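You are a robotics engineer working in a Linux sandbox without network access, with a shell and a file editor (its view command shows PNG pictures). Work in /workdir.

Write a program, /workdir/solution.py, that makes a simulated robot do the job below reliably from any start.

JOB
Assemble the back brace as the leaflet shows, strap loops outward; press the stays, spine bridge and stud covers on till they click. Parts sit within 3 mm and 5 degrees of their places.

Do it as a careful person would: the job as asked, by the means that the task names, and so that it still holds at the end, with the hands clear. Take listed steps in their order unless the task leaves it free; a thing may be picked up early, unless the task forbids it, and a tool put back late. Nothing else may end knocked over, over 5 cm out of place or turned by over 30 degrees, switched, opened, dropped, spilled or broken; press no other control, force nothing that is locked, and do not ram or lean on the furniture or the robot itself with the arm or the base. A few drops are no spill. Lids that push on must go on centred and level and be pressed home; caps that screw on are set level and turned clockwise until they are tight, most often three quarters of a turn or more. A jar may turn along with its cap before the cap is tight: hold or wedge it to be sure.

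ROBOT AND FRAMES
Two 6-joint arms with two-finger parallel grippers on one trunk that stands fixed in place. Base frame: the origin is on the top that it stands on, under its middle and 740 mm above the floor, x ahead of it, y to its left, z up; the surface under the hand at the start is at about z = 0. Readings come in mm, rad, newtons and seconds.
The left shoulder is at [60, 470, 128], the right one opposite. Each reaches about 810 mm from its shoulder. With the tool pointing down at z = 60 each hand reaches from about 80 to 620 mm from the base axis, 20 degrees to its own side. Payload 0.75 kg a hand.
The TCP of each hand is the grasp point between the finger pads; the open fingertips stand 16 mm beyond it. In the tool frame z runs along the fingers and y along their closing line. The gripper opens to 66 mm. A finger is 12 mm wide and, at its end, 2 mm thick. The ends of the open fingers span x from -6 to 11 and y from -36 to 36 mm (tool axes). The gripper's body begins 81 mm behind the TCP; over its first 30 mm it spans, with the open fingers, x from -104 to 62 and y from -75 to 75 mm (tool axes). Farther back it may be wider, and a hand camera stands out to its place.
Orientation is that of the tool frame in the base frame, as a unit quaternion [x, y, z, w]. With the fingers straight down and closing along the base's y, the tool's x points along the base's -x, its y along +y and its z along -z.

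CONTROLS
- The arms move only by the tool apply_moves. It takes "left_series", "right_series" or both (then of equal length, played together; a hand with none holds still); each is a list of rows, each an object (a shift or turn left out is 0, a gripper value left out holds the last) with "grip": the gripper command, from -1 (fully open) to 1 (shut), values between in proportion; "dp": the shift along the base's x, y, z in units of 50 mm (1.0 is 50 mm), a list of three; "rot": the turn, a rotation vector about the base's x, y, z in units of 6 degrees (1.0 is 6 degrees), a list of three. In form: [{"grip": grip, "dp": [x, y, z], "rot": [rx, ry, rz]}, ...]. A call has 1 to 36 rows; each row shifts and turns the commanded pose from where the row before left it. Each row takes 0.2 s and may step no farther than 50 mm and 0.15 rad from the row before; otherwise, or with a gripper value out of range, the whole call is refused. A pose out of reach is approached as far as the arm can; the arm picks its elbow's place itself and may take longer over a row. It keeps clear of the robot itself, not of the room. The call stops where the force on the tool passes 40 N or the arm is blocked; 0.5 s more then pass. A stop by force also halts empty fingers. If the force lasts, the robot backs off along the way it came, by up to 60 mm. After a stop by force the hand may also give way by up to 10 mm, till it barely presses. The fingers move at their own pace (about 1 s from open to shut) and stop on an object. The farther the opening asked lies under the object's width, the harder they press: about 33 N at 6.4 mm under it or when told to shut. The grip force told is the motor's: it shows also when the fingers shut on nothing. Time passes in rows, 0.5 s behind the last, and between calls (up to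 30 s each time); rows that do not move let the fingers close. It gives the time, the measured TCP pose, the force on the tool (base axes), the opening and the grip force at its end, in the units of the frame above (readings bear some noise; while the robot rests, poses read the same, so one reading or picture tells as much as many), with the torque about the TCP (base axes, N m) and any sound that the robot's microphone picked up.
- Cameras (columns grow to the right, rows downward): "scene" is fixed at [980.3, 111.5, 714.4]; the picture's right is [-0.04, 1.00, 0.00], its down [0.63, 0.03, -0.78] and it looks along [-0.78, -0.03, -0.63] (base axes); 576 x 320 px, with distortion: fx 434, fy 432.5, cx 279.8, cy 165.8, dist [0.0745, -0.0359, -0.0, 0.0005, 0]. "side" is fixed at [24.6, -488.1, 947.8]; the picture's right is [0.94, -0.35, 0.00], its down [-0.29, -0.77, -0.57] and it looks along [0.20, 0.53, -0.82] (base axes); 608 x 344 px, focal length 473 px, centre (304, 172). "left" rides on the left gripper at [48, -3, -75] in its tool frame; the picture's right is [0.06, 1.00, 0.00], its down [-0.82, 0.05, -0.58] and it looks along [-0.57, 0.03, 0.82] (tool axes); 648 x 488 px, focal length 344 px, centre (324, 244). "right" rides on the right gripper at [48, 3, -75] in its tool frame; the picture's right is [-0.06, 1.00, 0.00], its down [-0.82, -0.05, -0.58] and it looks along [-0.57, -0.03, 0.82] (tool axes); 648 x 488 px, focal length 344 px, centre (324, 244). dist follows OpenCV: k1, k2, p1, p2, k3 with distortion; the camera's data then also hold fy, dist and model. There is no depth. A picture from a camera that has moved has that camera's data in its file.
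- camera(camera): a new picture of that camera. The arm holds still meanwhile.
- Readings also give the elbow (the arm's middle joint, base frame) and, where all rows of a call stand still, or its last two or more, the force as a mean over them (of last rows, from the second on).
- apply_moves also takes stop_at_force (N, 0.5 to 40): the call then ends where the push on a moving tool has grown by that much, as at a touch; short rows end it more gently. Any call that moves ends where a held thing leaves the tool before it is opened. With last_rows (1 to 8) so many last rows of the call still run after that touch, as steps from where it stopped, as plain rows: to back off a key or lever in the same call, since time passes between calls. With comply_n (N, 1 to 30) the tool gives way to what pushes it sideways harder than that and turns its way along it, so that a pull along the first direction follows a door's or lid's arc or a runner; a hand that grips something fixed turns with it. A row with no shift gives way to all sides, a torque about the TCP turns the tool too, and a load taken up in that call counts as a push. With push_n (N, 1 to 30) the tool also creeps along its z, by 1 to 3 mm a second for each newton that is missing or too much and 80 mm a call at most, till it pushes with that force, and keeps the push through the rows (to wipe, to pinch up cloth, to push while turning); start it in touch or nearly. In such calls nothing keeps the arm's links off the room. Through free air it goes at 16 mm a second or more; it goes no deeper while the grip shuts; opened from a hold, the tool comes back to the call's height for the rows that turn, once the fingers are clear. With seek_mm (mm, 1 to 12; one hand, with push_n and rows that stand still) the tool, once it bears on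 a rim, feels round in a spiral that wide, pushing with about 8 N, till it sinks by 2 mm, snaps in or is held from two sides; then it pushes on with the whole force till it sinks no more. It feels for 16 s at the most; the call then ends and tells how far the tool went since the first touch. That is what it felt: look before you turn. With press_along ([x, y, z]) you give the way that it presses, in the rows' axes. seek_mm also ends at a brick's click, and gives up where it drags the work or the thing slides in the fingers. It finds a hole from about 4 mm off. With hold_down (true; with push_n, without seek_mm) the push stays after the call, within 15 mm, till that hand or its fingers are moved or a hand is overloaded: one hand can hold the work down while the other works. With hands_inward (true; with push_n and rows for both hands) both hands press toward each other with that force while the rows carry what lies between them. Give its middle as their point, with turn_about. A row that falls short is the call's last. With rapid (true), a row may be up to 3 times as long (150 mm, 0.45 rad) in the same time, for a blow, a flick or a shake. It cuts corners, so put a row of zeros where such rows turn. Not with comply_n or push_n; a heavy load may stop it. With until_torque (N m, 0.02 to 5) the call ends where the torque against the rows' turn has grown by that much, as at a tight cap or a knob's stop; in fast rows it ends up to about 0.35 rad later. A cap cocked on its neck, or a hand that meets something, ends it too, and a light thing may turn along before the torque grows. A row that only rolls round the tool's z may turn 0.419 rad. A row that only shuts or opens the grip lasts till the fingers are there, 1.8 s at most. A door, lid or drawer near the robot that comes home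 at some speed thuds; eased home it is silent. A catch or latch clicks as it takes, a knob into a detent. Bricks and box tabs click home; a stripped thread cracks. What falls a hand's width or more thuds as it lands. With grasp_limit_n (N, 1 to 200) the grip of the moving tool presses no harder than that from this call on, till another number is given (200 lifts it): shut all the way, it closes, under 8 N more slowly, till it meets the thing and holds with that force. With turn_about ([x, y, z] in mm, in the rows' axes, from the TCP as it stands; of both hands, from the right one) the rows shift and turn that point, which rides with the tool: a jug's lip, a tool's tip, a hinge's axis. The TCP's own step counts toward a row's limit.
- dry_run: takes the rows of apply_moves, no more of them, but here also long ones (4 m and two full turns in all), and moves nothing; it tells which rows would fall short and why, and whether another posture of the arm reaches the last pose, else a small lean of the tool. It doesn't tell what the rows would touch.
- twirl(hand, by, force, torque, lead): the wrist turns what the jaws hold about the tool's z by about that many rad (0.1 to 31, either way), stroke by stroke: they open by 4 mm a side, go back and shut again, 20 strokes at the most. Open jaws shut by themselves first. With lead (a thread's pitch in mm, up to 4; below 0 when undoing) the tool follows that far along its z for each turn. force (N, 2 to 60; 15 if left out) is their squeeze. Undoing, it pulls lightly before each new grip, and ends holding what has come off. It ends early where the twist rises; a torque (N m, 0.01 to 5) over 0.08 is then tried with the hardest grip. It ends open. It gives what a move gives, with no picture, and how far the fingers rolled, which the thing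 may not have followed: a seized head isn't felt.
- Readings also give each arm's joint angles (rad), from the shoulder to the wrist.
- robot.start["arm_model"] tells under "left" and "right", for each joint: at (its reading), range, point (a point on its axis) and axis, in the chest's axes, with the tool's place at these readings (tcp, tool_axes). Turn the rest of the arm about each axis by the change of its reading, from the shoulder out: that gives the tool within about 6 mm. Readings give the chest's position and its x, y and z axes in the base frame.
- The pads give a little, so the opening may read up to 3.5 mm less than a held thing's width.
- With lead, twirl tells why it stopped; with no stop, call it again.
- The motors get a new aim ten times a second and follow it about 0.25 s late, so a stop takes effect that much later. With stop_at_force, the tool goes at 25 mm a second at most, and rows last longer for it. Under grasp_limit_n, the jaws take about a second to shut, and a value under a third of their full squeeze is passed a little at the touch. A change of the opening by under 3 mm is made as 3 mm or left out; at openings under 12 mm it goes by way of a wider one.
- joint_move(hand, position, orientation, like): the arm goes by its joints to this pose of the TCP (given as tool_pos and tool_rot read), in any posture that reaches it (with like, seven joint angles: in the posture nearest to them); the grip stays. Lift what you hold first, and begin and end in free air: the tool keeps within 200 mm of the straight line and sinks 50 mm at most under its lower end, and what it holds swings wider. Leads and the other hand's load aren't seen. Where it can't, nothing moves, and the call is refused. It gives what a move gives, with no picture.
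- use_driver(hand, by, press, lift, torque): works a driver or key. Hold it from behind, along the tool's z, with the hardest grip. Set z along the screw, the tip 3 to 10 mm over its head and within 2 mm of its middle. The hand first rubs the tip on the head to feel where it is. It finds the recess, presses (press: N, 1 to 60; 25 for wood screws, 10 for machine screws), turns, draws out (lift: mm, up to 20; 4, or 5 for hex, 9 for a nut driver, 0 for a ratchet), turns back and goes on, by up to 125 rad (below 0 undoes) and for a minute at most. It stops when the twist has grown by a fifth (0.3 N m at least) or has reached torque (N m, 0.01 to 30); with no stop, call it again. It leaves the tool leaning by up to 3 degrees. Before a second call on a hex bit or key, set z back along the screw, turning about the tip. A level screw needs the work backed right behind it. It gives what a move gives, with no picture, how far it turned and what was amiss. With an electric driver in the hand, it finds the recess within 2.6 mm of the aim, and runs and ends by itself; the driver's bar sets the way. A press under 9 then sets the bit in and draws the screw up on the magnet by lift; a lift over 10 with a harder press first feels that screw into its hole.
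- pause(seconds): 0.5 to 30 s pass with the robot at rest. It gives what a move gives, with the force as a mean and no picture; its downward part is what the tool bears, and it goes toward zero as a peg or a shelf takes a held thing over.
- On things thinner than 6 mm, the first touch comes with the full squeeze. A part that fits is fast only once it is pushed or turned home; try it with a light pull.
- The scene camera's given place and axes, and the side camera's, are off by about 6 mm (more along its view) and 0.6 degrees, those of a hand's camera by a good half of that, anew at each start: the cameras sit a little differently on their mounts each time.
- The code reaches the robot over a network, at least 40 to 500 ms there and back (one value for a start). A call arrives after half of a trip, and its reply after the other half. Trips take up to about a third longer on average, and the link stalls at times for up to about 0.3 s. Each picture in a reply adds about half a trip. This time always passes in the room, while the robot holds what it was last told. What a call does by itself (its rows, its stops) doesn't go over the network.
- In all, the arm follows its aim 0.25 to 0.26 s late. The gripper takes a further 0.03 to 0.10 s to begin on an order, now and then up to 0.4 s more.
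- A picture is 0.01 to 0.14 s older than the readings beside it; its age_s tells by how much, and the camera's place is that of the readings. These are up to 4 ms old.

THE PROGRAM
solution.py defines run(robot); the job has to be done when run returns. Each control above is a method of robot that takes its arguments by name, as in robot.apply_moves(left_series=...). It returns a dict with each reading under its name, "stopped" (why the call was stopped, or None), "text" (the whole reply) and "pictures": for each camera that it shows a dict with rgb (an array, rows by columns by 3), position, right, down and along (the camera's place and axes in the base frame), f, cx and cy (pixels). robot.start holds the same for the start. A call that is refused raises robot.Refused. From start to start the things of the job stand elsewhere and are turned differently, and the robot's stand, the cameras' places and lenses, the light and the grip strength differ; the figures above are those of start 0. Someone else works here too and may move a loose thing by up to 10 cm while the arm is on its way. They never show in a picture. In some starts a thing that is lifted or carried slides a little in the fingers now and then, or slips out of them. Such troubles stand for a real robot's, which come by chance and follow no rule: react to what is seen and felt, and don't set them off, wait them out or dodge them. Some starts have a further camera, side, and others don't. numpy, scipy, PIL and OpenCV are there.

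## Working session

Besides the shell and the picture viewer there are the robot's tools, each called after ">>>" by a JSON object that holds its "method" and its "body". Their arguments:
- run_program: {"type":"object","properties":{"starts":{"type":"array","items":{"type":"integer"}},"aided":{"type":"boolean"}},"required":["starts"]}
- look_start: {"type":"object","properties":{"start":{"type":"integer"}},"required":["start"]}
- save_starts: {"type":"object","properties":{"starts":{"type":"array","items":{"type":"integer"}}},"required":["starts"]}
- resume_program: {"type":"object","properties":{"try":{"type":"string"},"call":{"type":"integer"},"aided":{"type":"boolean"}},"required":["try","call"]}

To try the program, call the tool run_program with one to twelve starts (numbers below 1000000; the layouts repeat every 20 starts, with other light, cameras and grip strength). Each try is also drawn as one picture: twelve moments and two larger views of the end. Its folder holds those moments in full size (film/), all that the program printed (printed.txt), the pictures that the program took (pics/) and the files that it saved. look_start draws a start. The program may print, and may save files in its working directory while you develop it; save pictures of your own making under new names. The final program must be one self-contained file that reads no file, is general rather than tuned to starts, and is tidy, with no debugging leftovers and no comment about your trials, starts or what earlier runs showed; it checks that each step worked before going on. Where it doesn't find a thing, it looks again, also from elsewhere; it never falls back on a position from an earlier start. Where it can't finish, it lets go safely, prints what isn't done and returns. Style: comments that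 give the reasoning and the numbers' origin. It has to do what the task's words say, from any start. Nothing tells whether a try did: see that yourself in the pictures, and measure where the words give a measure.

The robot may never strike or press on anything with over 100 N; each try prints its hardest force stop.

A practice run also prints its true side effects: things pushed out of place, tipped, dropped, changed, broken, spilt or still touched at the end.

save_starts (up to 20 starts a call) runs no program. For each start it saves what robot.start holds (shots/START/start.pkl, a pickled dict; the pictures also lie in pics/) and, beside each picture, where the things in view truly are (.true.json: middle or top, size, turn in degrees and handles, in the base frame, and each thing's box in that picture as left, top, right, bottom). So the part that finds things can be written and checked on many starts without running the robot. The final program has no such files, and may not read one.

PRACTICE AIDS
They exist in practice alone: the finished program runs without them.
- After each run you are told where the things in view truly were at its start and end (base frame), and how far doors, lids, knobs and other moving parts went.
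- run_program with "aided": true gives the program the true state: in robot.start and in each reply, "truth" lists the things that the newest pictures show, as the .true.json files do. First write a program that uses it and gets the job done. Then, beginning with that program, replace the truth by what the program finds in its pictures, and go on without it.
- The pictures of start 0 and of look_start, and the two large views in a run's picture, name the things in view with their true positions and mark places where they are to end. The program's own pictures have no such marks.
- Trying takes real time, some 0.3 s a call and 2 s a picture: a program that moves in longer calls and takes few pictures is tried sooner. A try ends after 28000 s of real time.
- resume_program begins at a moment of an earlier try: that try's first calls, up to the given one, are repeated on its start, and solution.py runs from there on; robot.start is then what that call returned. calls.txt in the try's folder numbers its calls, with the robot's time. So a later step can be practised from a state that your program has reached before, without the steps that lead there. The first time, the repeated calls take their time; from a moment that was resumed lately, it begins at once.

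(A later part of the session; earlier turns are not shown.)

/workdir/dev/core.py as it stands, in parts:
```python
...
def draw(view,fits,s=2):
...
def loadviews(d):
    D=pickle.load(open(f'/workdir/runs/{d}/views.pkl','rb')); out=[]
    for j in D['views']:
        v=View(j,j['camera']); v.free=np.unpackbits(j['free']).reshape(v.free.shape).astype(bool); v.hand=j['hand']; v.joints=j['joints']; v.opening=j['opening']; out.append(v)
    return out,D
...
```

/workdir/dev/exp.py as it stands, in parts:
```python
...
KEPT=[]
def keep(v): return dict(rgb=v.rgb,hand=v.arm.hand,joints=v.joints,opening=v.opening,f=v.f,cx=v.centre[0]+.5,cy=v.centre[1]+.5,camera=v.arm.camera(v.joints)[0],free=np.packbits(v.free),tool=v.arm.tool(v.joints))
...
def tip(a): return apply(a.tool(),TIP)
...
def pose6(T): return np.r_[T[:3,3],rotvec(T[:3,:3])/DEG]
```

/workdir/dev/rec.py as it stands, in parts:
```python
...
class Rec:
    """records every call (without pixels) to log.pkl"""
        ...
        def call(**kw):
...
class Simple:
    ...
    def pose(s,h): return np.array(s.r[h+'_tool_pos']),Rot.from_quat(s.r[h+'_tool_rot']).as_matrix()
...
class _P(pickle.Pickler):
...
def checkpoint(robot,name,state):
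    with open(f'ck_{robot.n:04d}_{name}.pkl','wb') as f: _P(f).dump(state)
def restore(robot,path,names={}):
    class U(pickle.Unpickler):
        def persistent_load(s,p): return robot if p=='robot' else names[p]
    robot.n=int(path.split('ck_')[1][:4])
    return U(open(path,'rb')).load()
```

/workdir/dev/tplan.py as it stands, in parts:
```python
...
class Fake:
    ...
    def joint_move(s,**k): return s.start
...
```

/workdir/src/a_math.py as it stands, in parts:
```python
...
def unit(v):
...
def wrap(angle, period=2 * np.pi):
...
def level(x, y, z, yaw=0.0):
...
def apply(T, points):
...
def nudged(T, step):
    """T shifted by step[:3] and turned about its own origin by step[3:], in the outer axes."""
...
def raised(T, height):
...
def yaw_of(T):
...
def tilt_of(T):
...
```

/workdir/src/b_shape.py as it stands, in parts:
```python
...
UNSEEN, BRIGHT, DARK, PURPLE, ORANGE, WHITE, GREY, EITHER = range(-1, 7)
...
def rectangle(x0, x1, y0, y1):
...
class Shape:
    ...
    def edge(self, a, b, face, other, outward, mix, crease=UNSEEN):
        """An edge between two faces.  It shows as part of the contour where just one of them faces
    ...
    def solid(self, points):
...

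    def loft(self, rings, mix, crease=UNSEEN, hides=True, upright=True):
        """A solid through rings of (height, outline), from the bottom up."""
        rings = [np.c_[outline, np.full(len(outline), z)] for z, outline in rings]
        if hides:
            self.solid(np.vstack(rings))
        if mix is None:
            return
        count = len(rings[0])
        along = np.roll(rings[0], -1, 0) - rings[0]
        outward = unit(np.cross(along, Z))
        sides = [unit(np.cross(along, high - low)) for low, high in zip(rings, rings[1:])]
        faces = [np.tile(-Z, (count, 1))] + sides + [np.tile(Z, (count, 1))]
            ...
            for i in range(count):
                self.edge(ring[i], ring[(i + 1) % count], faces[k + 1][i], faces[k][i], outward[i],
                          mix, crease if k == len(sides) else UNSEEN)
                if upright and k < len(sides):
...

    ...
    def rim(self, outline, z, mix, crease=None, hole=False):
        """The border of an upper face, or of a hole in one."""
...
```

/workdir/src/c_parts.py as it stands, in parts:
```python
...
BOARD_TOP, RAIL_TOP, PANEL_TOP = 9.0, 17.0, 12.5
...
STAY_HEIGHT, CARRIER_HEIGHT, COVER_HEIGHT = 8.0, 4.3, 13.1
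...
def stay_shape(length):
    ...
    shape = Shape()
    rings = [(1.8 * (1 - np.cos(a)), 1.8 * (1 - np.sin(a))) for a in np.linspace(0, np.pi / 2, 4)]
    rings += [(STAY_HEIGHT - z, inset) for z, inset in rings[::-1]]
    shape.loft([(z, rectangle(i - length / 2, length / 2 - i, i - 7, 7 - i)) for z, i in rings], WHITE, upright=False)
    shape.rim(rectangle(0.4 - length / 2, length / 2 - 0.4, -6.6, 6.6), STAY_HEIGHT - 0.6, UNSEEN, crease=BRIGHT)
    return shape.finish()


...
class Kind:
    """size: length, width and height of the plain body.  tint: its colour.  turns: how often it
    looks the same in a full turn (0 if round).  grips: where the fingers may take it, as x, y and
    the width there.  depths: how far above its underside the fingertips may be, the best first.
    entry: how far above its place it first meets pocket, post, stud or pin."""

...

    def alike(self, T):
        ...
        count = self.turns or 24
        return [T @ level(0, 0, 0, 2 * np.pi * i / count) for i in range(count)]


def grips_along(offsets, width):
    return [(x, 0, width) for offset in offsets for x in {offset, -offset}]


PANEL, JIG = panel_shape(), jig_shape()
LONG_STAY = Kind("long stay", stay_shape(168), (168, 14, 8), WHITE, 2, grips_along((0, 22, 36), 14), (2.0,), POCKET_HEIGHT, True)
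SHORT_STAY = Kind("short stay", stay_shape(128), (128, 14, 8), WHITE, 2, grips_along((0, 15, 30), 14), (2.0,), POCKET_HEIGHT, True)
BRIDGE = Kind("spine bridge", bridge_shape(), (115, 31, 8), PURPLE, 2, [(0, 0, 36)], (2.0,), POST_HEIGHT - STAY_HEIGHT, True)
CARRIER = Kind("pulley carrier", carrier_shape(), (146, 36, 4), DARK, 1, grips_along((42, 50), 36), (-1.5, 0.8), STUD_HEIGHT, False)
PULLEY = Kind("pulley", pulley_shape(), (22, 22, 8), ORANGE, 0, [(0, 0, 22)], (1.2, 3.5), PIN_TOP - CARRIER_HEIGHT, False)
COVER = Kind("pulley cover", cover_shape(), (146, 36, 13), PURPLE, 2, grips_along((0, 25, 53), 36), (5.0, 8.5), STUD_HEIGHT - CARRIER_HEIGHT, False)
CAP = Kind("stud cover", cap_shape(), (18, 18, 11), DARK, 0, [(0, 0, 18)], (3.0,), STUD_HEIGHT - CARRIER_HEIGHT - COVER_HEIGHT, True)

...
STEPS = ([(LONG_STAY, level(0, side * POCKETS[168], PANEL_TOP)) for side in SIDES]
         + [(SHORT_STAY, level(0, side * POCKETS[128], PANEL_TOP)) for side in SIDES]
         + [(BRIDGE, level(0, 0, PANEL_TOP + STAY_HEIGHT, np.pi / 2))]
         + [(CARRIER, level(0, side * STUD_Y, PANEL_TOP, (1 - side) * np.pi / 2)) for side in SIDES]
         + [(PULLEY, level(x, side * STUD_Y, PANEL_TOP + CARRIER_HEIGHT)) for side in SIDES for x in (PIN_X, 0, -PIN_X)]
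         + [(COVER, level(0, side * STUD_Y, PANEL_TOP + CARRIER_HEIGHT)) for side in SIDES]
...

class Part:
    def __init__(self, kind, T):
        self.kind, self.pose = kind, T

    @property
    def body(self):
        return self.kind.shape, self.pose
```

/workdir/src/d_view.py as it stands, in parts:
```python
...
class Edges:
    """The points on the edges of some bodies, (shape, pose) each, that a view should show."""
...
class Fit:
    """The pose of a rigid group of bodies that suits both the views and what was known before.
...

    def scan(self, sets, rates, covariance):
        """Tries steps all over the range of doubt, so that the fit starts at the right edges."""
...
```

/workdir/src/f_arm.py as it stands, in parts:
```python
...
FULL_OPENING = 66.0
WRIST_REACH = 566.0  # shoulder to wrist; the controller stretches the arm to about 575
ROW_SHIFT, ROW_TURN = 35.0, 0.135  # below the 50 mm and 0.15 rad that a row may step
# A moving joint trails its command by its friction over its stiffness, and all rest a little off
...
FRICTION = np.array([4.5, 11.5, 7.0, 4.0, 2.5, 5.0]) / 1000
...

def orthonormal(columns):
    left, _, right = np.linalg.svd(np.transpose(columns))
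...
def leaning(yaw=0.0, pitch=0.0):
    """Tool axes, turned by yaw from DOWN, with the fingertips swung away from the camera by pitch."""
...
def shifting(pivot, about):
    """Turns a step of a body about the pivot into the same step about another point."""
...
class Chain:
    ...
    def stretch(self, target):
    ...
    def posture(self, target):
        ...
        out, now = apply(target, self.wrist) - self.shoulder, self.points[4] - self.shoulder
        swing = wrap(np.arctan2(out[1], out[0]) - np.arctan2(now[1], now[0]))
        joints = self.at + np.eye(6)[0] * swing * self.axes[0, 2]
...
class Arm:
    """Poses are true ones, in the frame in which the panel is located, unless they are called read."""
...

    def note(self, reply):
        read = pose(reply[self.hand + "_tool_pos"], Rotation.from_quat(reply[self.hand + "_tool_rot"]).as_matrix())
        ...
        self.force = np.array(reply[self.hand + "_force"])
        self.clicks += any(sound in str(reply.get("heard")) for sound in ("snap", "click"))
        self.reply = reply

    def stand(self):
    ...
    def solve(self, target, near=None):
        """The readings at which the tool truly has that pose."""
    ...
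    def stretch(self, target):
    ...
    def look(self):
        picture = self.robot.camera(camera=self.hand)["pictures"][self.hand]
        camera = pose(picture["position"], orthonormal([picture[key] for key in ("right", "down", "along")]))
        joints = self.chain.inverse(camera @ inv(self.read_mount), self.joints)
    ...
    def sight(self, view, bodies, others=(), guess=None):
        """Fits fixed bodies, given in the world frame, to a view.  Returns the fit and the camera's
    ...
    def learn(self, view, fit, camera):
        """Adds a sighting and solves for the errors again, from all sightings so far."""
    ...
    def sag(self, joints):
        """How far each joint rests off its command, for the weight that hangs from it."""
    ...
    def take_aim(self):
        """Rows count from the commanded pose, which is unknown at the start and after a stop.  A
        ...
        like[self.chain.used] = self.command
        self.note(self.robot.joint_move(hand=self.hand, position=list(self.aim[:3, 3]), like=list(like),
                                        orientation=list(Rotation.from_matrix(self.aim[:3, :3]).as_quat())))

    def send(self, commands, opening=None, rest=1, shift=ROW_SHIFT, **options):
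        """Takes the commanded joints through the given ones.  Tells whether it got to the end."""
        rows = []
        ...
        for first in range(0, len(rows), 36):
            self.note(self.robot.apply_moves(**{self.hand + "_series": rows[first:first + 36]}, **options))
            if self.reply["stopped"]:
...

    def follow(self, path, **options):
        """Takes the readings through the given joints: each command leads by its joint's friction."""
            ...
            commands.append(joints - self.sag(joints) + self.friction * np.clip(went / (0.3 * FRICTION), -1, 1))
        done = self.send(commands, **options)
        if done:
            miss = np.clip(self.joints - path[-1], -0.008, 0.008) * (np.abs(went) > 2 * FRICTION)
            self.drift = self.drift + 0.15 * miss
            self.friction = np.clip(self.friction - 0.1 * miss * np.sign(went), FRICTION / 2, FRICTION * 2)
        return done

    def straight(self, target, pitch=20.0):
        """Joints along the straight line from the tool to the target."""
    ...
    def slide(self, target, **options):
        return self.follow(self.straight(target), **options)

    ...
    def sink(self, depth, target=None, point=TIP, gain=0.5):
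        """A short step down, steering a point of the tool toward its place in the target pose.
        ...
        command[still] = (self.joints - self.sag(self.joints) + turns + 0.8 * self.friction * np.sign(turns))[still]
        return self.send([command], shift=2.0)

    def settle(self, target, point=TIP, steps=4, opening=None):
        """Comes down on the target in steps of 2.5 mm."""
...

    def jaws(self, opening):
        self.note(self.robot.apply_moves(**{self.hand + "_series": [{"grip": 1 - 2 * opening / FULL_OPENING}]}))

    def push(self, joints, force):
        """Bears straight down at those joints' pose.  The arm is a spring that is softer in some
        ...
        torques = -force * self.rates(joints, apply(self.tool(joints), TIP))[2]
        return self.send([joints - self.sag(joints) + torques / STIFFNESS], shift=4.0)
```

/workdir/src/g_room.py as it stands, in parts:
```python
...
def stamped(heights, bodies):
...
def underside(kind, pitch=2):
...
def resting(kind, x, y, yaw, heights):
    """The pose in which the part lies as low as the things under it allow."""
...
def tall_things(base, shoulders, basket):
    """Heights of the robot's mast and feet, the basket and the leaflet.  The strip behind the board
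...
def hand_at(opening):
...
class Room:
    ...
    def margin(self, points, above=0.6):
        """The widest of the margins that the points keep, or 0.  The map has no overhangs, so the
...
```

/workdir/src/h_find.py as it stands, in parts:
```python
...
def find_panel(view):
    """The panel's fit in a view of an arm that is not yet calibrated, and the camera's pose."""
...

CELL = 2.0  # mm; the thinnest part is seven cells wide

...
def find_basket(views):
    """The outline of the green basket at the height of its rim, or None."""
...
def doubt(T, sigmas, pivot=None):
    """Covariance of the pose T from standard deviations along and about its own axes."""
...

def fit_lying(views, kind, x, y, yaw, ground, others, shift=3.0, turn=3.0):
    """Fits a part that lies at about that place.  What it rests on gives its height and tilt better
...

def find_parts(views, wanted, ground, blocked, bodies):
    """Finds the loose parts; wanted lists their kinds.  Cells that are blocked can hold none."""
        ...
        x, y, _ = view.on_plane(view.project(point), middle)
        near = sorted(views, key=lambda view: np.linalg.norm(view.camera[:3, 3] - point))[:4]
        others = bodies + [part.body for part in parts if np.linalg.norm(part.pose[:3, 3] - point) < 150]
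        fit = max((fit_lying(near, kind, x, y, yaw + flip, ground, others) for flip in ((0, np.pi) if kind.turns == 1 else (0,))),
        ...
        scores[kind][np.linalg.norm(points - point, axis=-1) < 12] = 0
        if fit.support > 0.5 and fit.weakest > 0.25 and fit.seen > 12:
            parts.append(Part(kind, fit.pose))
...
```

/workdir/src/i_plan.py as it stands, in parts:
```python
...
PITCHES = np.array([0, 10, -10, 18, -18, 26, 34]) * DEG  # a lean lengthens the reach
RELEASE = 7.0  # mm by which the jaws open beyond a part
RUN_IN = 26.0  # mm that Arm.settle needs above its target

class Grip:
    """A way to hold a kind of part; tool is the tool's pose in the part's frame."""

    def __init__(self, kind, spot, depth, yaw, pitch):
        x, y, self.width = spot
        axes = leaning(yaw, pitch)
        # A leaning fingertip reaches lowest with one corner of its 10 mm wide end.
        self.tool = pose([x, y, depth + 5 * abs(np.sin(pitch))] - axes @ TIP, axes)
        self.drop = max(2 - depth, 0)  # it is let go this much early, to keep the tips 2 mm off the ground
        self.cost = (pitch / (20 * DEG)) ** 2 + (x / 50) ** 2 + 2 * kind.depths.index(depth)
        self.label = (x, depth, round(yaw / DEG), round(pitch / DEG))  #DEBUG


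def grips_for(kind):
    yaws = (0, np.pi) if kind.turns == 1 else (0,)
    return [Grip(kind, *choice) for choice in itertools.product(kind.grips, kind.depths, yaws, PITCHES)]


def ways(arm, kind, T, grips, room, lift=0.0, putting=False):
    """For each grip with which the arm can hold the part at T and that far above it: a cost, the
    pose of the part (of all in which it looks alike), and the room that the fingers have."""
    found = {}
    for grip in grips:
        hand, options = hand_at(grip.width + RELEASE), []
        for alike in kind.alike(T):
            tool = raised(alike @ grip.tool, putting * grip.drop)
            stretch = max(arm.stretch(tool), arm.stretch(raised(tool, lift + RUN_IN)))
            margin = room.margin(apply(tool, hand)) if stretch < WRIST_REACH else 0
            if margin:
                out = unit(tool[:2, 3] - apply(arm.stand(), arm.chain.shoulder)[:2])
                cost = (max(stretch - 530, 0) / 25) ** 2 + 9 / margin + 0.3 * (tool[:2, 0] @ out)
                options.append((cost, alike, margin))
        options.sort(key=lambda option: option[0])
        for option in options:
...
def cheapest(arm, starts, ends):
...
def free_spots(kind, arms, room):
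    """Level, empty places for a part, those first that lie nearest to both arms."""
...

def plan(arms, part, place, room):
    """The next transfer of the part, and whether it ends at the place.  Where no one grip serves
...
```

View /tmp/m.png

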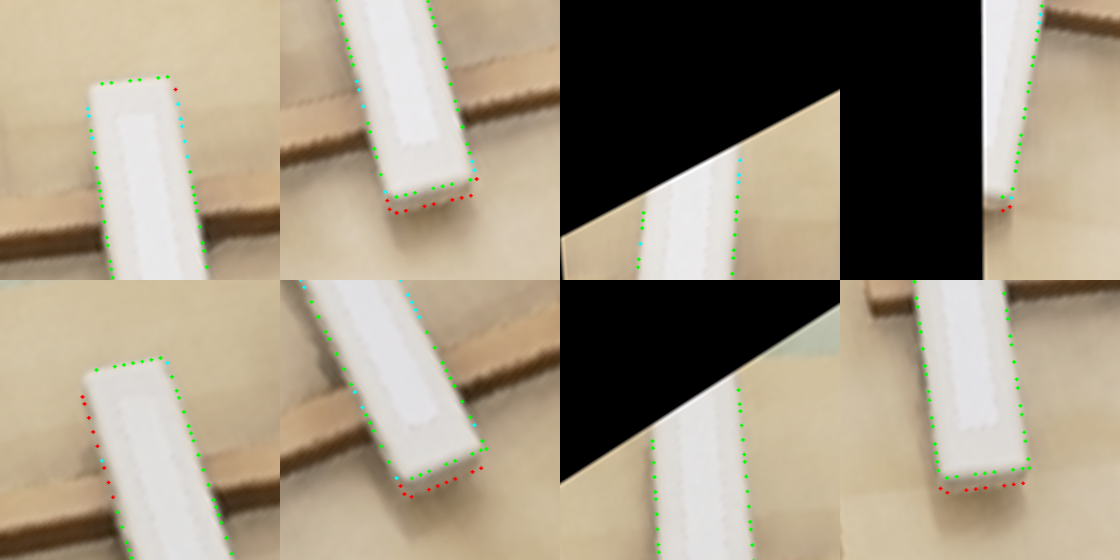

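```bash
cd /workdir && python - <<'E'
def sub(path,a,b,n=1):
    s=open(path).read(); assert a in s,(path,a); open(path,'w').write(s.replace(a,b) if n==0 else s.replace(a,b,n))
# shapes
sub('src/b_shape.py','''hides=True, upright=True):
        """A solid through rings of (height, outline), from the bottom up."""''','''upright=True, foot=True):
        """A solid through rings of (height, outline), from the bottom up.  upright and foot tell
        whether the edges between the rings, and those of the lowest ring, can be seen."""''')
sub('src/b_shape.py','''        if hides:
            self.solid(np.vstack(rings))''','''        self.solid(np.vstack(rings))''')
sub('src/b_shape.py','''                self.edge(ring[i], ring[(i + 1) % count], faces[k + 1][i], faces[k][i], outward[i],
                          mix, crease if k == len(sides) else UNSEEN)''','''                if foot or k:
                    self.edge(ring[i], ring[(i + 1) % count], faces[k + 1][i], faces[k][i], outward[i],
                              mix, crease if k == len(sides) else UNSEEN)''')
s=open('src/c_parts.py').read(); a=s.index("    rings = [(1.8 * (1"); b=s.index("    shape.rim(rectangle(0.4 - length")
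s=s[:a]+'''    rings = [(0, 0)] + [(STAY_HEIGHT - 1.8 * (1 - np.sin(a)), 1.8 * (1 - np.cos(a))) for a in np.linspace(0, np.pi / 2, 4)]
    shape.loft([(z, rectangle(inset - length / 2, length / 2 - inset, inset - 7, 7 - inset)) for z, inset in rings],
               WHITE, upright=False, foot=False)
'''+s[b:]
s=s.replace('''class Part:
    def __init__(self, kind, T):
        self.kind, self.pose = kind, T
''','''class Part:
    def __init__(self, kind, T):
        self.kind, self.pose = kind, T
        self.clicked = False
''')
s=s.replace("(115, 31, 8)","(115, 31, 8.2)").replace("(146, 36, 4), DARK","(146, 36, CARRIER_HEIGHT), DARK").replace("(146, 36, 13)","(146, 36, COVER_HEIGHT)")
s=s.replace('''        return [T @ level(0, 0, 0, 2 * np.pi * i / count) for i in range(count)]
''','''        return [T @ level(0, 0, 0, 2 * np.pi * i / count) for i in range(count)]

    def misfit(self, T, place):
        """How far the worst corner of the underside lies beside and above where it belongs."""
        off = inv(place) @ T
        off = off @ level(0, 0, 0, wrap(yaw_of(off), 2 * np.pi / self.turns) - yaw_of(off) if self.turns else -yaw_of(off))
        corners = np.c_[rectangle(-0.5, 0.5, -0.5, 0.5) * self.size[:2], np.zeros(4)]
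        shifts = apply(off, corners) - corners
        return np.hypot(*shifts[:, :2].T).max(), shifts[:, 2].max()
''')
open('src/c_parts.py','w').write(s)
# arm
f='src/f_arm.py'
sub(f,'''def orthonormal(columns):''','''class Trouble(Exception):
    """A step went wrong in a way that a fresh look and another try may mend."""


def orthonormal(columns):''')
sub(f,'''        swing = wrap(''','''        # The mast stands at the origin, and the arm's links pass over the line from shoulder to wrist.
        share = np.clip(-self.shoulder[:2] @ out[:2] / (out[:2] @ out[:2]), 0, 1)
        if np.linalg.norm(self.shoulder[:2] + share * out[:2]) < MAST_BERTH:
            return None
        swing = wrap(''')
sub(f,'''ROW_SHIFT, ROW_TURN''','''MAST_BERTH = 85.0  # the mast's radius of 22, half the wrist's width of 90, and some room
ROW_SHIFT, ROW_TURN''')
sub(f,'''    def note(self, reply):''','''    def call(self, control, **arguments):
        reply = getattr(self.robot, control)(**arguments)
        self.clicks += any(sound in str(reply.get("heard")) for sound in ("snap", "click"))
        if self.hand + "_tool_pos" in reply:
            self.note(reply)
        return reply

    def note(self, reply):''')
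sub(f,'''        self.clicks += any(sound in str(reply.get("heard")) for sound in ("snap", "click"))
        self.reply = reply
''','''        self.reply = reply  #DEBUG
''')
sub(f,'''self.robot.camera(camera=self.hand)["pictures"][self.hand]
        camera''','''self.call("camera", camera=self.hand)["pictures"][self.hand]
        camera''')
s=open(f).read(); a=s.index("        self.note(self.robot.joint_move("); b=s.index("    def send(")
s=s[:a]+'''        self.call("joint_move", hand=self.hand, position=list(self.aim[:3, 3]), like=list(like),
                  orientation=list(Rotation.from_matrix(self.aim[:3, :3]).as_quat()))

    def rows(self, rows):
        return self.call("apply_moves", **{self.hand + "_series": rows})

'''+s[b:]
s=s.replace('''    def send(self, commands, opening=None, rest=1, shift=ROW_SHIFT, **options):
        """Takes the commanded joints through the given ones.  Tells whether it got to the end."""''','''    def send(self, commands, opening=None, rest=1, shift=ROW_SHIFT):
        """Takes the commanded joints through the given ones."""''')
a=s.index("            self.note(self.robot.apply_moves(**{self.hand + \"_series\": rows[first"); b=s.index("    def follow(")
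s=s[:a]+'''            stopped = self.rows(rows[first:first + 36])["stopped"]
            if stopped:
                self.rows([{"dp": [0, 0, 0.3]}] * 2 + [{}])  # a move by joints has to begin in free air
                self.take_aim()
                raise Trouble(f"the {self.hand} arm was stopped: {stopped}")

'''+s[b:]
a=s.index("        done = self.send(commands"); b=s.index("    def straight(")
s=s[:a]+'''        self.send(commands, **options)
        miss = np.clip(self.joints - path[-1], -0.008, 0.008) * (np.abs(went) > 2 * FRICTION)
        self.drift = self.drift + 0.15 * miss
        self.friction = np.clip(self.friction - 0.1 * miss * np.sign(went), FRICTION / 2, FRICTION * 2)

'''+s[b:]
s=s.replace("        return self.follow(self.straight(target), **options)","        self.follow(self.straight(target), **options)").replace("        return self.send([command], shift=2.0)","        self.send([command], shift=2.0)")
a=s.index("    def jaws("); b=s.index("    def push(")
s=s[:a]+'''    def lower(self, target, point=TIP, entry=0.0, stop=0.0):
        """Comes down to `stop` mm above the target, or till something bears about 5 N (the arm gives
        0.9 N for each mm that it lags), and returns the height that is left.  Below the entry the
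        work guides the hand, so it is steered no longer."""
        self.settle(raised(target, entry + 3), point)
        lag, height = 0.0, -self.miss(target, point)[2]
        while height > stop + 0.6 and lag < 5.5:
            guided = height < entry - 3.5
            depth = np.clip(height - stop, 2, 4) if guided and lag < 1.5 else 2.0
            self.sink(depth, None if guided else target, point)
            before, height = height, -self.miss(target, point)[2]
            lag = max(lag + depth - (before - height), 0)
            self.debug_trace(self.miss(target, point))  #DEBUG
        return height

    def relax(self):
        """Takes back whatever the arm bears on."""
        self.follow([self.joints], shift=8.0)

    def jaws(self, opening):
        self.rows([{"grip": 1 - 2 * opening / FULL_OPENING}])

'''+s[b:]
s=s.replace("        return self.send([joints - self.sag(joints) + torques","        self.send([joints - self.sag(joints) + torques")
open(f,'w').write(s)
# finding
f='src/h_find.py'
s=open(f).read(); a=s.index("def fit_lying("); b=s.index("def find_parts(")
s=s[:a]+'''def fit_lying(views, kind, x, y, yaw, ground, others, shift=3.0, turn=3.0, before=None):
    """Fits a part that lies at about that place.  What it rests on gives its height and tilt better
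    than a picture can; next to an edge there are several ways for it to lie, and each is tried, as
    is the pose that it had before.  A tilted pose is freer to fit by chance and has to fit better."""
    guesses = [] if before is None else [before]
    for dx, dy in ((0, 0), (4, 0), (-4, 0), (0, 4), (0, -4)):
        T = resting(kind, x + dx, y + dy, yaw, ground)
        T[:2, 3] = x, y
        guesses = [other for other in guesses if other is not before or np.abs(gap(T, other) / ALIKE).max() > 1]
        if all(np.abs(gap(T, other) / ALIKE).max() > 1 for other in guesses):
            guesses.append(T)
    fits = []
    for T in guesses:
        free = 1 if tilt_of(T) < 0.01 else 3 if tilt_of(T) < 0.2 else 20
        sigmas = (shift, shift, 0.5 * free ** 0.5, 0.4 * free, 0.4 * free, turn)
        fit = Fit(views, [(kind.shape, np.eye(4))], T, doubt(T, sigmas), others)
        fits.append((fit.support - 0.03 * np.log(free), fit))
    return max(fits, key=lambda entry: entry[0])[1]


'''+s[b:]
s=s.replace("CELL = 2.0  #","ALIKE = np.array([9, 9, 2, 0.04, 0.04, 9])  # poses that differ by less lead a fit to the same end\nCELL = 2.0  #")
s=s.replace("if fit.support > 0.5 and fit.weakest > 0.25 and fit.seen > 12:","if fit.good:")
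open(f,'w').write(s)
sub('src/d_view.py','''    def scan(self''','''    @property
    def good(self):
        """Things that are there meet 0.75 to 1 of their edge points, chance meets up to 0.4."""
        return self.support > 0.5 and self.weakest > 0.25 and self.seen > 12

    def scan(self''')
# planning
f='src/i_plan.py'
s=open(f).read(); a=s.index("class Grip:"); b=s.index("def ways(")
s=s[:a]+'''class Grip:
    """A way for the fingers to be at a kind of part; tool is the tool's pose in the part's frame."""

    def __init__(self, spot, opening, yaw, pitch, cost):
        axes = leaning(yaw, pitch)
        # A leaning fingertip reaches lowest with one corner of its 10 mm wide end.
        self.toe = TIP - 5 * np.sign(axes[2, 0].round(2)) * X
        self.tool = pose(spot + Z * (axes @ (TIP - self.toe))[2] - axes @ TIP, axes)
        self.opening, self.width = opening, opening - RELEASE
        self.drop = max(2 - spot[2], 0)  # it is let go this much early, to keep the tips 2 mm off the ground
        self.cost = cost + (pitch / (20 * DEG)) ** 2 + (spot[0] / 50) ** 2
        self.label = (round(spot[0]), round(spot[2], 1), round(yaw / DEG), round(pitch / DEG))  #DEBUG


def grips_for(kind):
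    """Ways to hold it between the fingers."""
    yaws = (0, np.pi) if kind.turns == 1 else (0,)
    return [Grip(np.array([x, 0, depth]), width + RELEASE, yaw, pitch, 2 * kind.depths.index(depth))
            for (x, width), depth, yaw, pitch in itertools.product(kind.grips, kind.depths, yaws, PITCHES)]


def touches_for(kind):
    """Ways to have the fingertips 1 mm over its top: apart where it is wide enough, which steadies
    it and leaves room for post or pin, and with their lowest corners on its middle."""
    touches = []
    for quarter, pitch in itertools.product(range({0: 1, 1: 4, 2: 2}[kind.turns]), PITCHES):
        touch = Grip(Z * (kind.size[2] + 1), 22 if kind.size[1 - quarter % 2] > 30 else 0, quarter * np.pi / 2, pitch, 0)
        touch.tool[:2, 3] -= apply(touch.tool, touch.toe)[:2]
        touches.append(touch)
    return touches


'''+s[b:]
s=s.replace("hand_at(grip.width + RELEASE)","hand_at(grip.opening)")
a=s.index("def plan(arms")
s=s[:a]+'''def plan(arms, part, place, room, grips):
    """The next transfer of the part, and whether it ends at the place.  Where no one grip serves
    at both ends, the part is first laid down where the other hand, or another grip, can take it."""
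    kind = part.kind
    starts = {arm: ways(arm, kind, part.pose, grips, room) for arm in arms}
    ends = {arm: ways(arm, kind, place, grips, room, kind.entry, True) for arm in arms}
    if not any(ends.values()):
        raise Trouble(f"there is no room for the hand at the {kind.name}'s place")
    options = [(transfer.cost, transfer, True) for arm in arms if (transfer := cheapest(arm, starts[arm], ends[arm]))]
    if any(starts.values()) and min((option[0] for option in options), default=99) > 14:
        for spot in itertools.islice(free_spots(kind, arms, room), 0, 120, 3):
            puts = {arm: ways(arm, kind, spot, starts[arm], room, 0, True) for arm in arms}
            takes = {arm: ways(arm, kind, spot, ends[arm], room) for arm in arms}
            legs = [min(filter(None, transfers), key=lambda transfer: transfer.cost, default=None) for transfers in
                    ([cheapest(arm, starts[arm], puts[arm]) for arm in arms], [cheapest(arm, takes[arm], ends[arm]) for arm in arms])]
            if all(legs):
                options.append((legs[0].cost + legs[1].cost + 2, legs[0], False))
                if len(options) > 6:
                    break
    return min(options, key=lambda option: option[0])[1:] if options else (None, False)


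def plan_touch(arms, part, room, shift=np.zeros(3)):
    """The arm, touch and tool pose with which to bear on the part's top, there and after the shift."""
    options = []
    for arm in arms:
        for touch, (cost, alike, _) in ways(arm, part.kind, part.pose, touches_for(part.kind), room).items():
            end = pose(shift) @ alike @ touch.tool
            if arm.solve(end) is not None and room.margin(apply(end, hand_at(touch.opening))):
                options.append((cost + touch.cost, arm, touch, alike))
    return min(options, key=lambda option: option[0])[1:] if options else None


def plan_drag(arms, part, room):
    """For a part that lies too close to something to be gripped: the shortest shift over free ground
    that gives the fingers their full room, and the touch that drags it there."""
    kind = part.kind
    below = apply(part.pose, underside(kind))
    for distance, angle in itertools.product((20, 30, 45, 60), np.arange(0, 360, 30) * DEG):
        shift = rot(Z * angle) @ X * distance
        if all(room.margin(below + shift * share, above=-1.5) for share in np.linspace(8 / distance, 1, 8)):
            found = [ways(arm, kind, pose(shift) @ part.pose, grips_for(kind), room) for arm in arms]
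            if any(option[2] == room.MARGINS[-1] for options in found for option in options.values()):
                if touch := plan_touch(arms, part, room, shift):
                    return touch, shift
    raise Trouble(f"the fingers cannot get at the {kind.name}")
'''
open(f,'w').write(s)
sub('src/c_parts.py','[(x, 0, width) for offset','[(x, width) for offset')
sub('src/c_parts.py','[(0, 0, 36)]','[(0, 36)]'); sub('src/c_parts.py','[(0, 0, 22)]','[(0, 22)]'); sub('src/c_parts.py','[(0, 0, 18)]','[(0, 18)]')
sub('src/c_parts.py','as x, y and\n    the width there','as x and\n    the width there')
E
cat > src/j_job.py <<'E'

# ----------------------------------------------------------------------------------------------
# The job.
# ----------------------------------------------------------------------------------------------

ORIGIN = np.eye(4)
HOVER = 70.0  # fingertips' height for a close look; the studs reach 39 mm
# Where to aim on the next try if a part has come down on top of its guide.  The guides take in
# misses of about 1.3 mm, and the arm's scatter alone makes a second try at the middle worthwhile.
RETRIES = [(0, 0), (0, 0), (1.2, 0), (-1.2, 0), (0, 1.2), (0, -1.2), (0, 0)]


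class Job:
    def __init__(self, robot):
        self.robot = robot
        self.arms = [Arm(robot, hand) for hand in ("left", "right")]
        self.random = np.random.default_rng(1)
        self.ground = stamped(np.zeros(MAP_CELLS, np.float32), [(JIG, ORIGIN), (PANEL, ORIGIN)])
        self.tall = np.zeros(MAP_CELLS, np.float32)
        self.panel = ORIGIN  # it has up to a millimetre of play in its jig
        self.loose, self.fitted = [], {}  # fitted: the part for each finished step's number
        self.busy = None  # the arm that is not parked

    # What is where.

    def parts(self, but=None):
        return [part for part in self.loose + list(self.fitted.values()) if part is not but]

    def bodies(self, but=None):
        return [(PANEL, self.panel)] + [part.body for part in self.parts(but)]

    def room(self, but=None):
        return Room(stamped(np.maximum(self.ground, self.tall), [part.body for part in self.parts(but)]))

    def look(self, arm):
        view = arm.look()
        self.debug_view(view)  #DEBUG
        return view

    # Getting about.

    def park(self, arm):
        arm.follow([arm.solve(arm.base @ pose((230, arm.side * 400, 260), leaning(-arm.side * 20 * DEG)))], opening=FULL_OPENING)

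    def use(self, arm):
        """Only one hand is over the work at a time."""
        if self.busy not in (None, arm):
            self.withdraw(self.busy)
            self.park(self.busy)
        self.busy = arm

    def overhead(self, arm, T, height):
        """T with the fingertips at least that high, drawn toward the shoulder if the reach demands it."""
        T = raised(T, max(height - apply(T, TIP)[2], 0))
        inward = unit((apply(arm.stand(), arm.chain.shoulder) - T[:3, 3]) * [1, 1, 0])
        while arm.stretch(T) > WRIST_REACH + 4:
            T = pose(T[:3, 3] + 2 * inward, T[:3, :3])
        return T

    def off_mast(self, arm, T):
        """T, moved ahead till the hand can turn all round without meeting the mast."""
        x, y, _ = apply(inv(arm.stand()), T[:3, 3])
        return pose(X * max(np.sqrt(max(190 ** 2 - y ** 2, 0)) - x, 0)) @ T

    def rise(self, arm, height):
        """The first 20 mm are straight up, out of whatever is round the fingers."""
        now = arm.tool()
        if apply(now, TIP)[2] < height - 3:
            first = arm.straight(self.overhead(arm, now, min(height, apply(now, TIP)[2] + 20)), pitch=7)
            arm.follow(first + [arm.solve(self.overhead(arm, now, height), first[-1])], rest=0, shift=20.0)

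    def withdraw(self, arm):
        """Up and away from the mast: from there the hand can go anywhere."""
        self.rise(arm, 150)
        clear = self.overhead(arm, self.off_mast(arm, arm.tool()), 150)
        if np.linalg.norm(gap(clear, arm.tool())[:2]) > 5:
            arm.slide(clear, rest=0)

    def travel(self, arm, goal, load=np.zeros((0, 3)), opening=None):
        """Takes the hand to the goal on the lowest level on which the way is free, so that a part
        that slips out has not far to fall.  The load is points of that part, in the tool frame."""
        self.use(arm)
        room, now = self.room(), arm.tool()
        points = np.vstack([hand_at(max(arm.opening, opening or 0)), load])
        last = arm.solve(goal, arm.solve(raised(goal, -RUN_IN)) if arm.solve(goal) is None else None)
        for height, detour in itertools.product((55, 80, 125, 180), (False, True)):
            up, over = (self.overhead(arm, T, height) for T in (now, goal))
            path = [arm.solve(up, arm.joints), arm.solve(over, last)]
            if detour:
                path[1:1] = [arm.solve(self.overhead(arm, self.off_mast(arm, T), height), near) for T, near in zip((up, over), path)]
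            stations = np.vstack([np.linspace(a, b, int(np.abs(b - a).max() / 0.02) + 2) for a, b in zip(path, path[1:])])
            ends = min(room.margin(apply(T, points), above=10) for T in (up, over))
            if ends and all(room.margin(apply(arm.tool(joints), points), above=10) >= ends for joints in stations):
                break
        self.debug_say(arm, f"travel {height} {detour}") if height > 55 or detour else None  #DEBUG
        self.rise(arm, height)
        lower = gap(over, goal)[2] > 2
        arm.follow(path[1:], opening=opening, rest=1 if lower else 2)
        if lower:
            arm.slide(goal, rest=2)

    # Calibrating and surveying.

    def sight_panel(self, view):
        fit, camera = view.arm.sight(view, [(PANEL, ORIGIN)])
        if fit.seen > 50 and fit.support > 0.7:
            view.arm.learn(view, fit, camera)

    def telling_view(self, arm, like):
        """Of 60 poses from which the camera sees the panel, the one that tells most about the arm."""
        options = []
        for _ in range(5000):
            yaw, pitch, roll, x, y, distance = self.random.uniform((-170, -20, -25, -50, -20, 160), (60, 35, 25, 30, 80, 260))
            axes = leaning(arm.side * yaw * DEG, pitch * DEG) @ rot(X * roll * DEG)
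            # The middle of the strip that the fingers leave free lies 14 degrees off the tool's axis.
            eye = np.array([x, arm.side * y, PANEL_TOP]) - axes @ unit([-0.25, 0, 1]) * distance
            tool = pose(eye - axes @ arm.finger_mount[:3, 3], axes)
            joints = arm.solve(tool) if tool[2, 3] > 95 and -190 < tool[0, 3] < 20 else None
            if joints is not None:
                camera, rates = arm.camera(joints)
                pixels = Edges(like, [(PANEL, ORIGIN)], camera=camera).rates(like, camera[:3, 3], camera)
                information = pixels.T @ pixels
                information = np.linalg.solve(np.eye(6) + information @ arm.UNEXPLAINED, information)
                gain = np.linalg.slogdet(np.eye(6) + information @ rates @ arm.covariance @ rates.T)[1]
                options.append((gain * (len(pixels) > 150), joints))
            if len(options) == 60:
                break
        return max(options, key=lambda option: option[0])[1]

    def calibrate(self, arm):
        """Finds the panel, and learns the arm's errors from six more views of it."""
        self.use(arm)
        for x, y, yaw in ((340, 100, 55), (300, 170, 90), (340, 170, 20), (240, 100, 40), (320, 300, 90)):
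            arm.follow([arm.solve(pose((x, arm.side * y, 215), leaning(-arm.side * yaw * DEG, 5 * DEG)))], rest=2)
            view = self.look(arm)
            found = find_panel(view)
            if found:
                break
        else:
            raise Trouble("the panel is not to be seen")
        panel = view.camera @ inv(found[1])
        arm.base = inv(level(*panel[:2, 3], 0, yaw_of(panel)))
        arm.learn(view, *found)
        for _ in range(6):
            arm.follow([self.telling_view(arm, view)], rest=2)
            view = self.look(arm)
            self.sight_panel(view)

    def sweep(self, arm, variation=np.zeros(2)):
        """Five views that cover the arm's half of the table; each shows a strip 145 mm wide."""
        self.use(arm)
        self.withdraw(arm)
        views = []
        for y, z, pitch in ((110, 205, 8), (190, 235, 0), (300, 235, 0), (410, 235, 0), (520, 235, 0)):
            spot = np.array([295, y, z]) + np.r_[variation, 0]
            tool = arm.base @ pose(spot * [1, arm.side, 1], leaning(-arm.side * 90 * DEG, pitch * DEG))
            arm.follow([arm.solve(tool)], opening=FULL_OPENING, rest=2)
            views.append(self.look(arm))
            self.debug_mark(survey=True)  #DEBUG
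        return views

    def take_stock(self, views):
        """Finds everything afresh.  The part of the step in hand may already be on its guide."""
        shoulders = [arm.chain.shoulder for arm in self.arms]
        self.tall = tall_things(self.arms[0].stand(), shoulders, find_basket(views))
        self.loose = []
        undone = [step for number, step in enumerate(STEPS) if number not in self.fitted]
        kind, place = undone[0]
        fit = Fit(nearest(views, place[:3, 3]), [(kind.shape, ORIGIN)], place,
                  doubt(place, (1, 1, kind.entry / 4, 2, 2, 1)), self.bodies())
        if fit.good and kind.misfit(fit.pose, place)[0] < 3:
            self.loose.append(Part(kind, fit.pose))
        blocked = (self.tall > 60) | (stamped(np.zeros_like(self.tall), [part.body for part in self.loose]) > 0)
        wanted = [kind for kind, _ in undone[len(self.loose):]]
        self.loose += find_parts(views, wanted, stamped(self.ground, self.bodies()[1:]), blocked, self.bodies())
        self.debug_stock()  #DEBUG

    def survey(self):
        """Looks the table over again, each time from somewhat different places."""
        variation = self.random.uniform((-40, 0), (30, 50))
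        self.take_stock([view for arm in sorted(self.arms, key=lambda arm: arm is not self.busy) for view in self.sweep(arm, variation)])

    # Taking a part.

    def approach(self, arm, part, tool, opening, shift=2.0):
        """Hovers over a part and looks at it, since it may have been moved.  The tool's pose is given
        for where the part was last seen, and returned for where it is now."""
        hover = self.overhead(arm, tool, max(HOVER, apply(tool, TIP)[2] + RUN_IN))
        wide = self.room().margin(apply(hover, hand_at(FULL_OPENING)), above=10) == Room.MARGINS[-1]
        self.travel(arm, hover, opening=FULL_OPENING if wide else opening)
        view, others = self.look(arm), self.bodies(part)
        fit = fit_lying([view], part.kind, *part.pose[:2, 3], yaw_of(part.pose), stamped(self.ground, others[1:]),
                        others, shift, shift * 0.75, part.pose)
        self.debug_fit("lying", part.pose, fit, view)  #DEBUG
        if not fit.good:
            raise Trouble(f"the {part.kind.name} is no longer where it was")
        tool, part.pose = fit.pose @ inv(part.pose) @ tool, fit.pose
        if arm.stretch(raised(tool, RUN_IN)) > WRIST_REACH + 6:
            raise Trouble(f"the {part.kind.name} has got out of reach")
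        return tool

    def check_width(self, arm, grip, part):
        if abs(arm.opening + 1.2 - grip.width) > 2.5:  # the pads give by 1.2 mm under the full squeeze
            raise Trouble(f"the {part.kind.name} is not between the fingers")

    def pick(self, part, transfer):
        """Returns the part's pose in the tool frame."""
        arm, grip = transfer.arm, transfer.grip
        opening = grip.opening + (5 if transfer.margin == Room.MARGINS[-1] else 0)
        target = self.approach(arm, part, transfer.start @ grip.tool, opening)
        miss = arm.settle(target, opening=opening)
        self.debug_say(arm, "down", miss)  #DEBUG
        if miss[2] < -2.5:
            raise Trouble(f"the fingers met something on the way down to the {part.kind.name}")
        arm.jaws(0)
        self.debug_say(arm, "shut")  #DEBUG
        self.check_width(arm, grip, part)
        self.loose.remove(part)
        # Shutting brings the part into the middle between the pads, and square with them.
        off = gap(inv(arm.tool()) @ target @ inv(grip.tool), inv(grip.tool))
        return nudged(inv(grip.tool), off * [1, 0, 1, 0, 1, 0])

    def drag(self, part):
        """Draws a part into the open under the fingertips."""
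        (arm, touch, alike), shift = plan_drag(self.arms, part, self.room(part))
        self.debug_say(arm, f"drag {touch.label} {shift}")  #DEBUG
        target = self.approach(arm, part, alike @ touch.tool, touch.opening)
        arm.jaws(touch.opening)
        arm.lower(raised(target, -1), touch.toe)
        start, joints = arm.tool(), arm.joints
        for share in np.arange(0, 1.7, 5 / np.linalg.norm(shift)):  # the soft arm trails the farther, the harder it drags
            joints = arm.solve(pose(shift * share) @ start, joints)
            arm.push(joints, 8)
            went = gap(arm.tool(), start)[:3] * [1, 1, 0]
            self.debug_say(arm, "dragged", went)  #DEBUG
            if went @ shift > shift @ shift:
                break
        arm.relax()
        part.pose = pose(went) @ part.pose
        self.approach(arm, part, pose(went) @ target, touch.opening, shift=6.0)

    # Putting it on.

    def see_held(self, view, part, held):
        """The part's pose in the tool frame.  The pads fix it sideways; between them it may have slid."""
        tool = view.arm.tool(view.joints)
        lever = shifting(tool[:3, 3], (tool @ held)[:3, 3])
        firm, slid = (Fit([view], [(part.kind.shape, ORIGIN)], tool @ held, lever @ doubt(tool, sigmas, apply(tool, TIP)) @ lever.T)
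                      for sigmas in ((1.0, 0.15, 0.6, 0.4, 1.0, 0.3), (4, 0.3, 3, 1, 6, 1)))
        fit = slid if slid.support + slid.weakest > firm.support + firm.weakest + 0.2 else firm
        self.debug_fit("held" if fit is firm else "SLID", tool @ held, fit, view)  #DEBUG
        return inv(tool) @ fit.pose

    def see_place(self, view, kind, place, held):
        """How what carries a place is shifted: the carrier under a pulley, else the panel."""
        fit = Fit([view], [(PANEL, ORIGIN)], self.panel, doubt(self.panel, (0.5, 0.5, 0.2, 0.05, 0.05, 0.2)), self.bodies()[1:] + [held])
        self.debug_fit("panel", self.panel, fit, view, False)  #DEBUG
        if fit.seen > 30 and fit.support > 0.7:
            self.panel = level(*fit.pose[:2, 3], 0, yaw_of(fit.pose))
        if kind is not PULLEY:
            return self.panel
        number = next(n for n, (other, T) in enumerate(STEPS) if other is CARRIER and T[1, 3] == place[1, 3])
        carrier, seat = self.fitted[number], self.panel @ STEPS[number][1]
        fit = Fit([view], [(CARRIER.shape, ORIGIN)], seat, doubt(seat, (0.6, 0.6, 0.2, 0.2, 0.1, 0.5)), self.bodies(carrier) + [held])
        self.debug_fit("carrier", seat, fit, view, False)  #DEBUG
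        carrier.pose = level(*fit.pose[:2, 3], seat[2, 3], yaw_of(fit.pose)) if fit.good else seat
        return carrier.pose @ inv(STEPS[number][1])

    def let_go(self, arm, grip):
        arm.relax()
        arm.jaws(grip.opening)
        self.rise(arm, HOVER)

    def put(self, part, transfer, held, final):
        """Lowers the part onto its guide, or onto a free spot, and lets go of it there."""
        arm, grip, kind = transfer.arm, transfer.grip, part.kind
        entry, end = kind.entry if final else 0, transfer.end
        load = apply(held, np.vstack(kind.shape.corners))
        self.travel(arm, raised(end @ inv(held), entry + RUN_IN), load)
        for retry in RETRIES if final else RETRIES[:2]:
            self.check_width(arm, grip, part)
            view = self.look(arm)
            held = self.see_held(view, part, held)
            if final:
                end = self.see_place(view, kind, transfer.end, (kind.shape, arm.tool() @ held)) @ transfer.end
            target = end @ pose((*retry, 0)) @ inv(held)
            if arm.stretch(raised(target, entry + RUN_IN)) > WRIST_REACH + 6 or tilt_of(held @ grip.tool) > 15 * DEG:
                break
            # The fingertips stop short of the ground if the part sits higher in them than planned.
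            stop = max(grip.drop + (apply(grip.tool, grip.toe) - apply(inv(held), grip.toe))[2], 0) if grip.drop else 0
            height = arm.lower(target, held[:3, 3], entry, stop)
            self.debug_say(arm, f"lowered {height:.1f}")  #DEBUG
            if height < max(entry / 2, stop + 2):
                self.let_go(arm, grip)
                part.pose = end
                self.loose.append(part)
                return
            arm.slide(raised(target, entry + RUN_IN), rest=2, shift=12.0)
        back = transfer.start @ grip.tool
        self.travel(arm, raised(back, RUN_IN), load)
        arm.lower(back)
        self.let_go(arm, grip)
        raise Trouble(f"the {kind.name} would not go on and was put back")

    def check_seated(self, arm, part, place):
        """Looks whether the part sits at its place; one that has yet to click stands a little proud."""
        arm.jaws(FULL_OPENING)
        view, seat = self.look(arm), self.panel @ place
        fit = Fit([view], [(part.kind.shape, ORIGIN)], part.pose, doubt(part.pose, (1, 1, 1.5, 1, 1, 0.7)), self.bodies(part))
        self.debug_fit("seated", part.pose, fit, view)  #DEBUG
        if not fit.good or not self.seated(Part(part.kind, fit.pose), place):
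            raise Trouble(f"the {part.kind.name} does not sit at its place")

    def seated(self, part, place):
        beside, above = part.kind.misfit(part.pose, self.panel @ place)
        return beside < 2.5 and above < (5 if part.kind.clicks else 3)

    def press_home(self, part):
        """Presses on the part's top, harder each time, till it clicks.  The robot stops at 40 N."""
        found = plan_touch(sorted(self.arms, key=lambda arm: arm is not self.busy), part, self.room())
        if not found:
            raise Trouble(f"the fingers cannot get on top of the {part.kind.name}")
        arm, touch, alike = found
        target = raised(alike @ touch.tool, -1)
        self.travel(arm, raised(target, RUN_IN + 6), opening=touch.opening)
        arm.jaws(touch.opening)
        clicks = arm.clicks
        height = arm.lower(target, touch.toe, 3, -3)
        self.debug_say(arm, f"touch {touch.label} {height:.1f}")  #DEBUG
        joints = arm.joints
        for force in (12, 18, 24, 29, 33, 36, 39):
            if arm.clicks > clicks:
                break
            arm.push(joints, force)
        self.debug_say(arm, f"pushed {force}", arm.miss(target, touch.toe))  #DEBUG
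        arm.relax()
        self.rise(arm, HOVER)
        if arm.clicks == clicks:
            raise Trouble(f"the {part.kind.name} did not click")

    def fit_part(self, number, tries):
        kind, place = STEPS[number]
        # Parts from the left go to the places on the left, which come first.
        part = max((part for part in self.loose if part.kind is kind), default=None,
                   key=lambda part: (self.seated(part, place), part.pose[1, 3]))
        if part is None:
            raise Trouble(f"no {kind.name} is to be seen")
        grips = grips_for(kind)
        for grip in grips:  # what went wrong once is tried in another way
            grip.cost += self.random.uniform(0, 2 * tries)
        for _ in range(4):
            if self.seated(part, place):
                break
            transfer, final = plan(self.arms, part, place, self.room(part), grips)
            print(number, kind.name, transfer and (transfer.arm.hand, transfer.grip.label, round(transfer.cost, 1), final))  #DEBUG
            if transfer is None:
                self.drag(part)
                continue
            self.put(part, transfer, self.pick(part, transfer), final)
            if final:
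                self.check_seated(transfer.arm, part, place)
        else:
            raise Trouble(f"the {kind.name} could not be brought to its place")
        if kind.clicks:
            self.press_home(part)
        self.loose.remove(part)
        self.fitted[number] = part

    def begin(self):
        for arm in self.arms:
            self.park(arm)
        views = []
        for arm in self.arms:
            self.calibrate(arm)
            for view in self.sweep(arm):
                self.sight_panel(view)
                views.append(view)
        for view in views:
            view.camera = view.arm.camera(view.joints)[0]
        self.take_stock(views)

    def step(self, number):
        for tries in range(5):
            try:
                if tries:
                    self.recover()
                return self.fit_part(number, tries)
            except Trouble as trouble:
                print(f"Step {number + 1}: {trouble}.")
        raise Trouble(f"step {number + 1} failed five times")

    def recover(self):
        arm = self.busy
        arm.relax()
        arm.jaws(min(arm.opening + RELEASE, FULL_OPENING))
        self.survey()
E
python - <<'E'
f='/workdir/src/h_find.py'; s=open(f).read()
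s=s.replace("def find_parts(",'''def nearest(views, point):
    return sorted(views, key=lambda view: np.linalg.norm(view.camera[:3, 3] - point))[:4]


def find_parts(''')
s=s.replace("        near = sorted(views, key=lambda view: np.linalg.norm(view.camera[:3, 3] - point))[:4]\n","        near = nearest(views, point)\n")
open(f,'w').write(s)
E
cat > dev/harness.py <<'E'
from exp import *
import exp,os,time
def dv(self,view):
    KEPT.append(keep(view)); KEPT[-1]['call']=self.robot.n; KEPT[-1]['bodies']=[(p.kind.name,p.pose) for p in self.parts()]; KEPT[-1]['view']=view
def dfit(self,what,T,fit,view,picture=True):
    d=inv(T)@fit.pose
    print('  ',what,f'#{len(KEPT)-1}',fit.count,round(fit.support,2),round(fit.weakest,2),pose6(d).round(1),'z %.1f'%fit.pose[2,3])
    KEPT[-1].setdefault('fits',[]).append((what,fit.pose,T))
    if picture: cv2.imwrite(f'fit_{len(KEPT)-1:03d}_{what}.jpg',draw(view,[fit],1.5))
Job.debug_view=dv; Job.debug_fit=dfit
Job.debug_mark=lambda self,**k: KEPT[-1].update(k)
TR=[]
Arm.debug_trace=lambda self,m: TR.append(m.round(1).tolist())
def dsay(self,a,t,miss=None):
    print('  ',t,f'@{self.robot.n}','z %.1f'%tip(a)[2],'F',a.force.round(0),'w',a.opening,'' if miss is None else miss.round(1),a.reply['stopped'] or '',a.reply.get('heard') or '',str(TR).replace(' ','') if TR else ''); TR.clear()
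Job.debug_say=dsay
Job.debug_stock=lambda self: print('   stock',len(self.loose),'of',19-len(self.fitted),[(p.kind.name[-5:],*p.pose[:3,3].round().astype(int).tolist(),round(tilt_of(p.pose)/DEG)) for p in self.loose if p.kind in(PULLEY,CAP,COVER) or self.fitted])
import core
NAMES={k:v for k,v in vars(core).items() if isinstance(v,(Kind,Shape))}
Rec.shapes={id(v):(v,k) for k,v in NAMES.items()}
def save(job):
    for j in KEPT:
        if 'view' in j: j['camera']=j.pop('view').camera
        j['rgb']=cv2.imencode('.png',j['rgb'])[1]
    pickle.dump(dict(views=KEPT,stands=[a.stand() for a in job.arms]),open('views.pkl','wb'))
def ck(job,name):
    checkpoint(job.robot,name,job)
def load_ck(robot,run,name):
    import glob
    return restore(robot,glob.glob(f'/workdir/runs/{run}/ck_*_{name}.pkl')[0],NAMES)
def drive(robot,resume=None,until=19):
    t=time.process_time(); job=load_ck(Rec(robot),resume[0],f's{resume[1]}') if resume else Job(Rec(robot))
    try:
        if not resume: job.begin()
        for n in range(resume[1] if resume else 0,until): ck(job,f's{n}'); job.step(n)
        job.withdraw(job.busy); job.park(job.busy)
    finally:
        save(job); print('\n'*2000); print('done',len(job.fitted),'cpu',round(time.process_time()-t))
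E
sed -i "s/        v=View(j,j\['camera'\])/        if j['rgb'].ndim<3: j['rgb']=cv2.imdecode(j['rgb'],1)\n        v=View(j,j['camera'])/" dev/core.py
python - <<'E'
s=open('/workdir/dev/rec.py').read()
s=s.replace("""    with open(f'ck_{robot.n:04d}_{name}.pkl','wb') as f: _P(f).dump(state)""","""    import gzip
    with gzip.open(f'ck_{robot.n:04d}_{name}.pkl','wb',1) as f: _P(f).dump(state)""").replace("return U(open(path,'rb')).load()","import gzip\n    return U(gzip.open(path,'rb')).load()")
open('/workdir/dev/rec.py','w').write(s)
E
cat > solution.py <<'E'
import sys; sys.path.insert(0,'/workdir/dev')
from harness import *
def run(robot): drive(robot)
E
python dev/tfind.py 015_start6 015_start13; df -h /workdir | tail -1; du -sh runs
```

```text
015_start6 basket -406.0
19 parts 0 tries 9.6 s
  mean [ 0.04 -0.03 -0.46] sd [0.24 0.25 0.38]
015_start13 basket -406.0
19 parts 0 tries 9.4 s
  mean [-0.18 -0.08 -0.39] sd [0.32 0.48 0.41]
/dev/vda        252G  2.1G   80G   3% /
605M	runs
```

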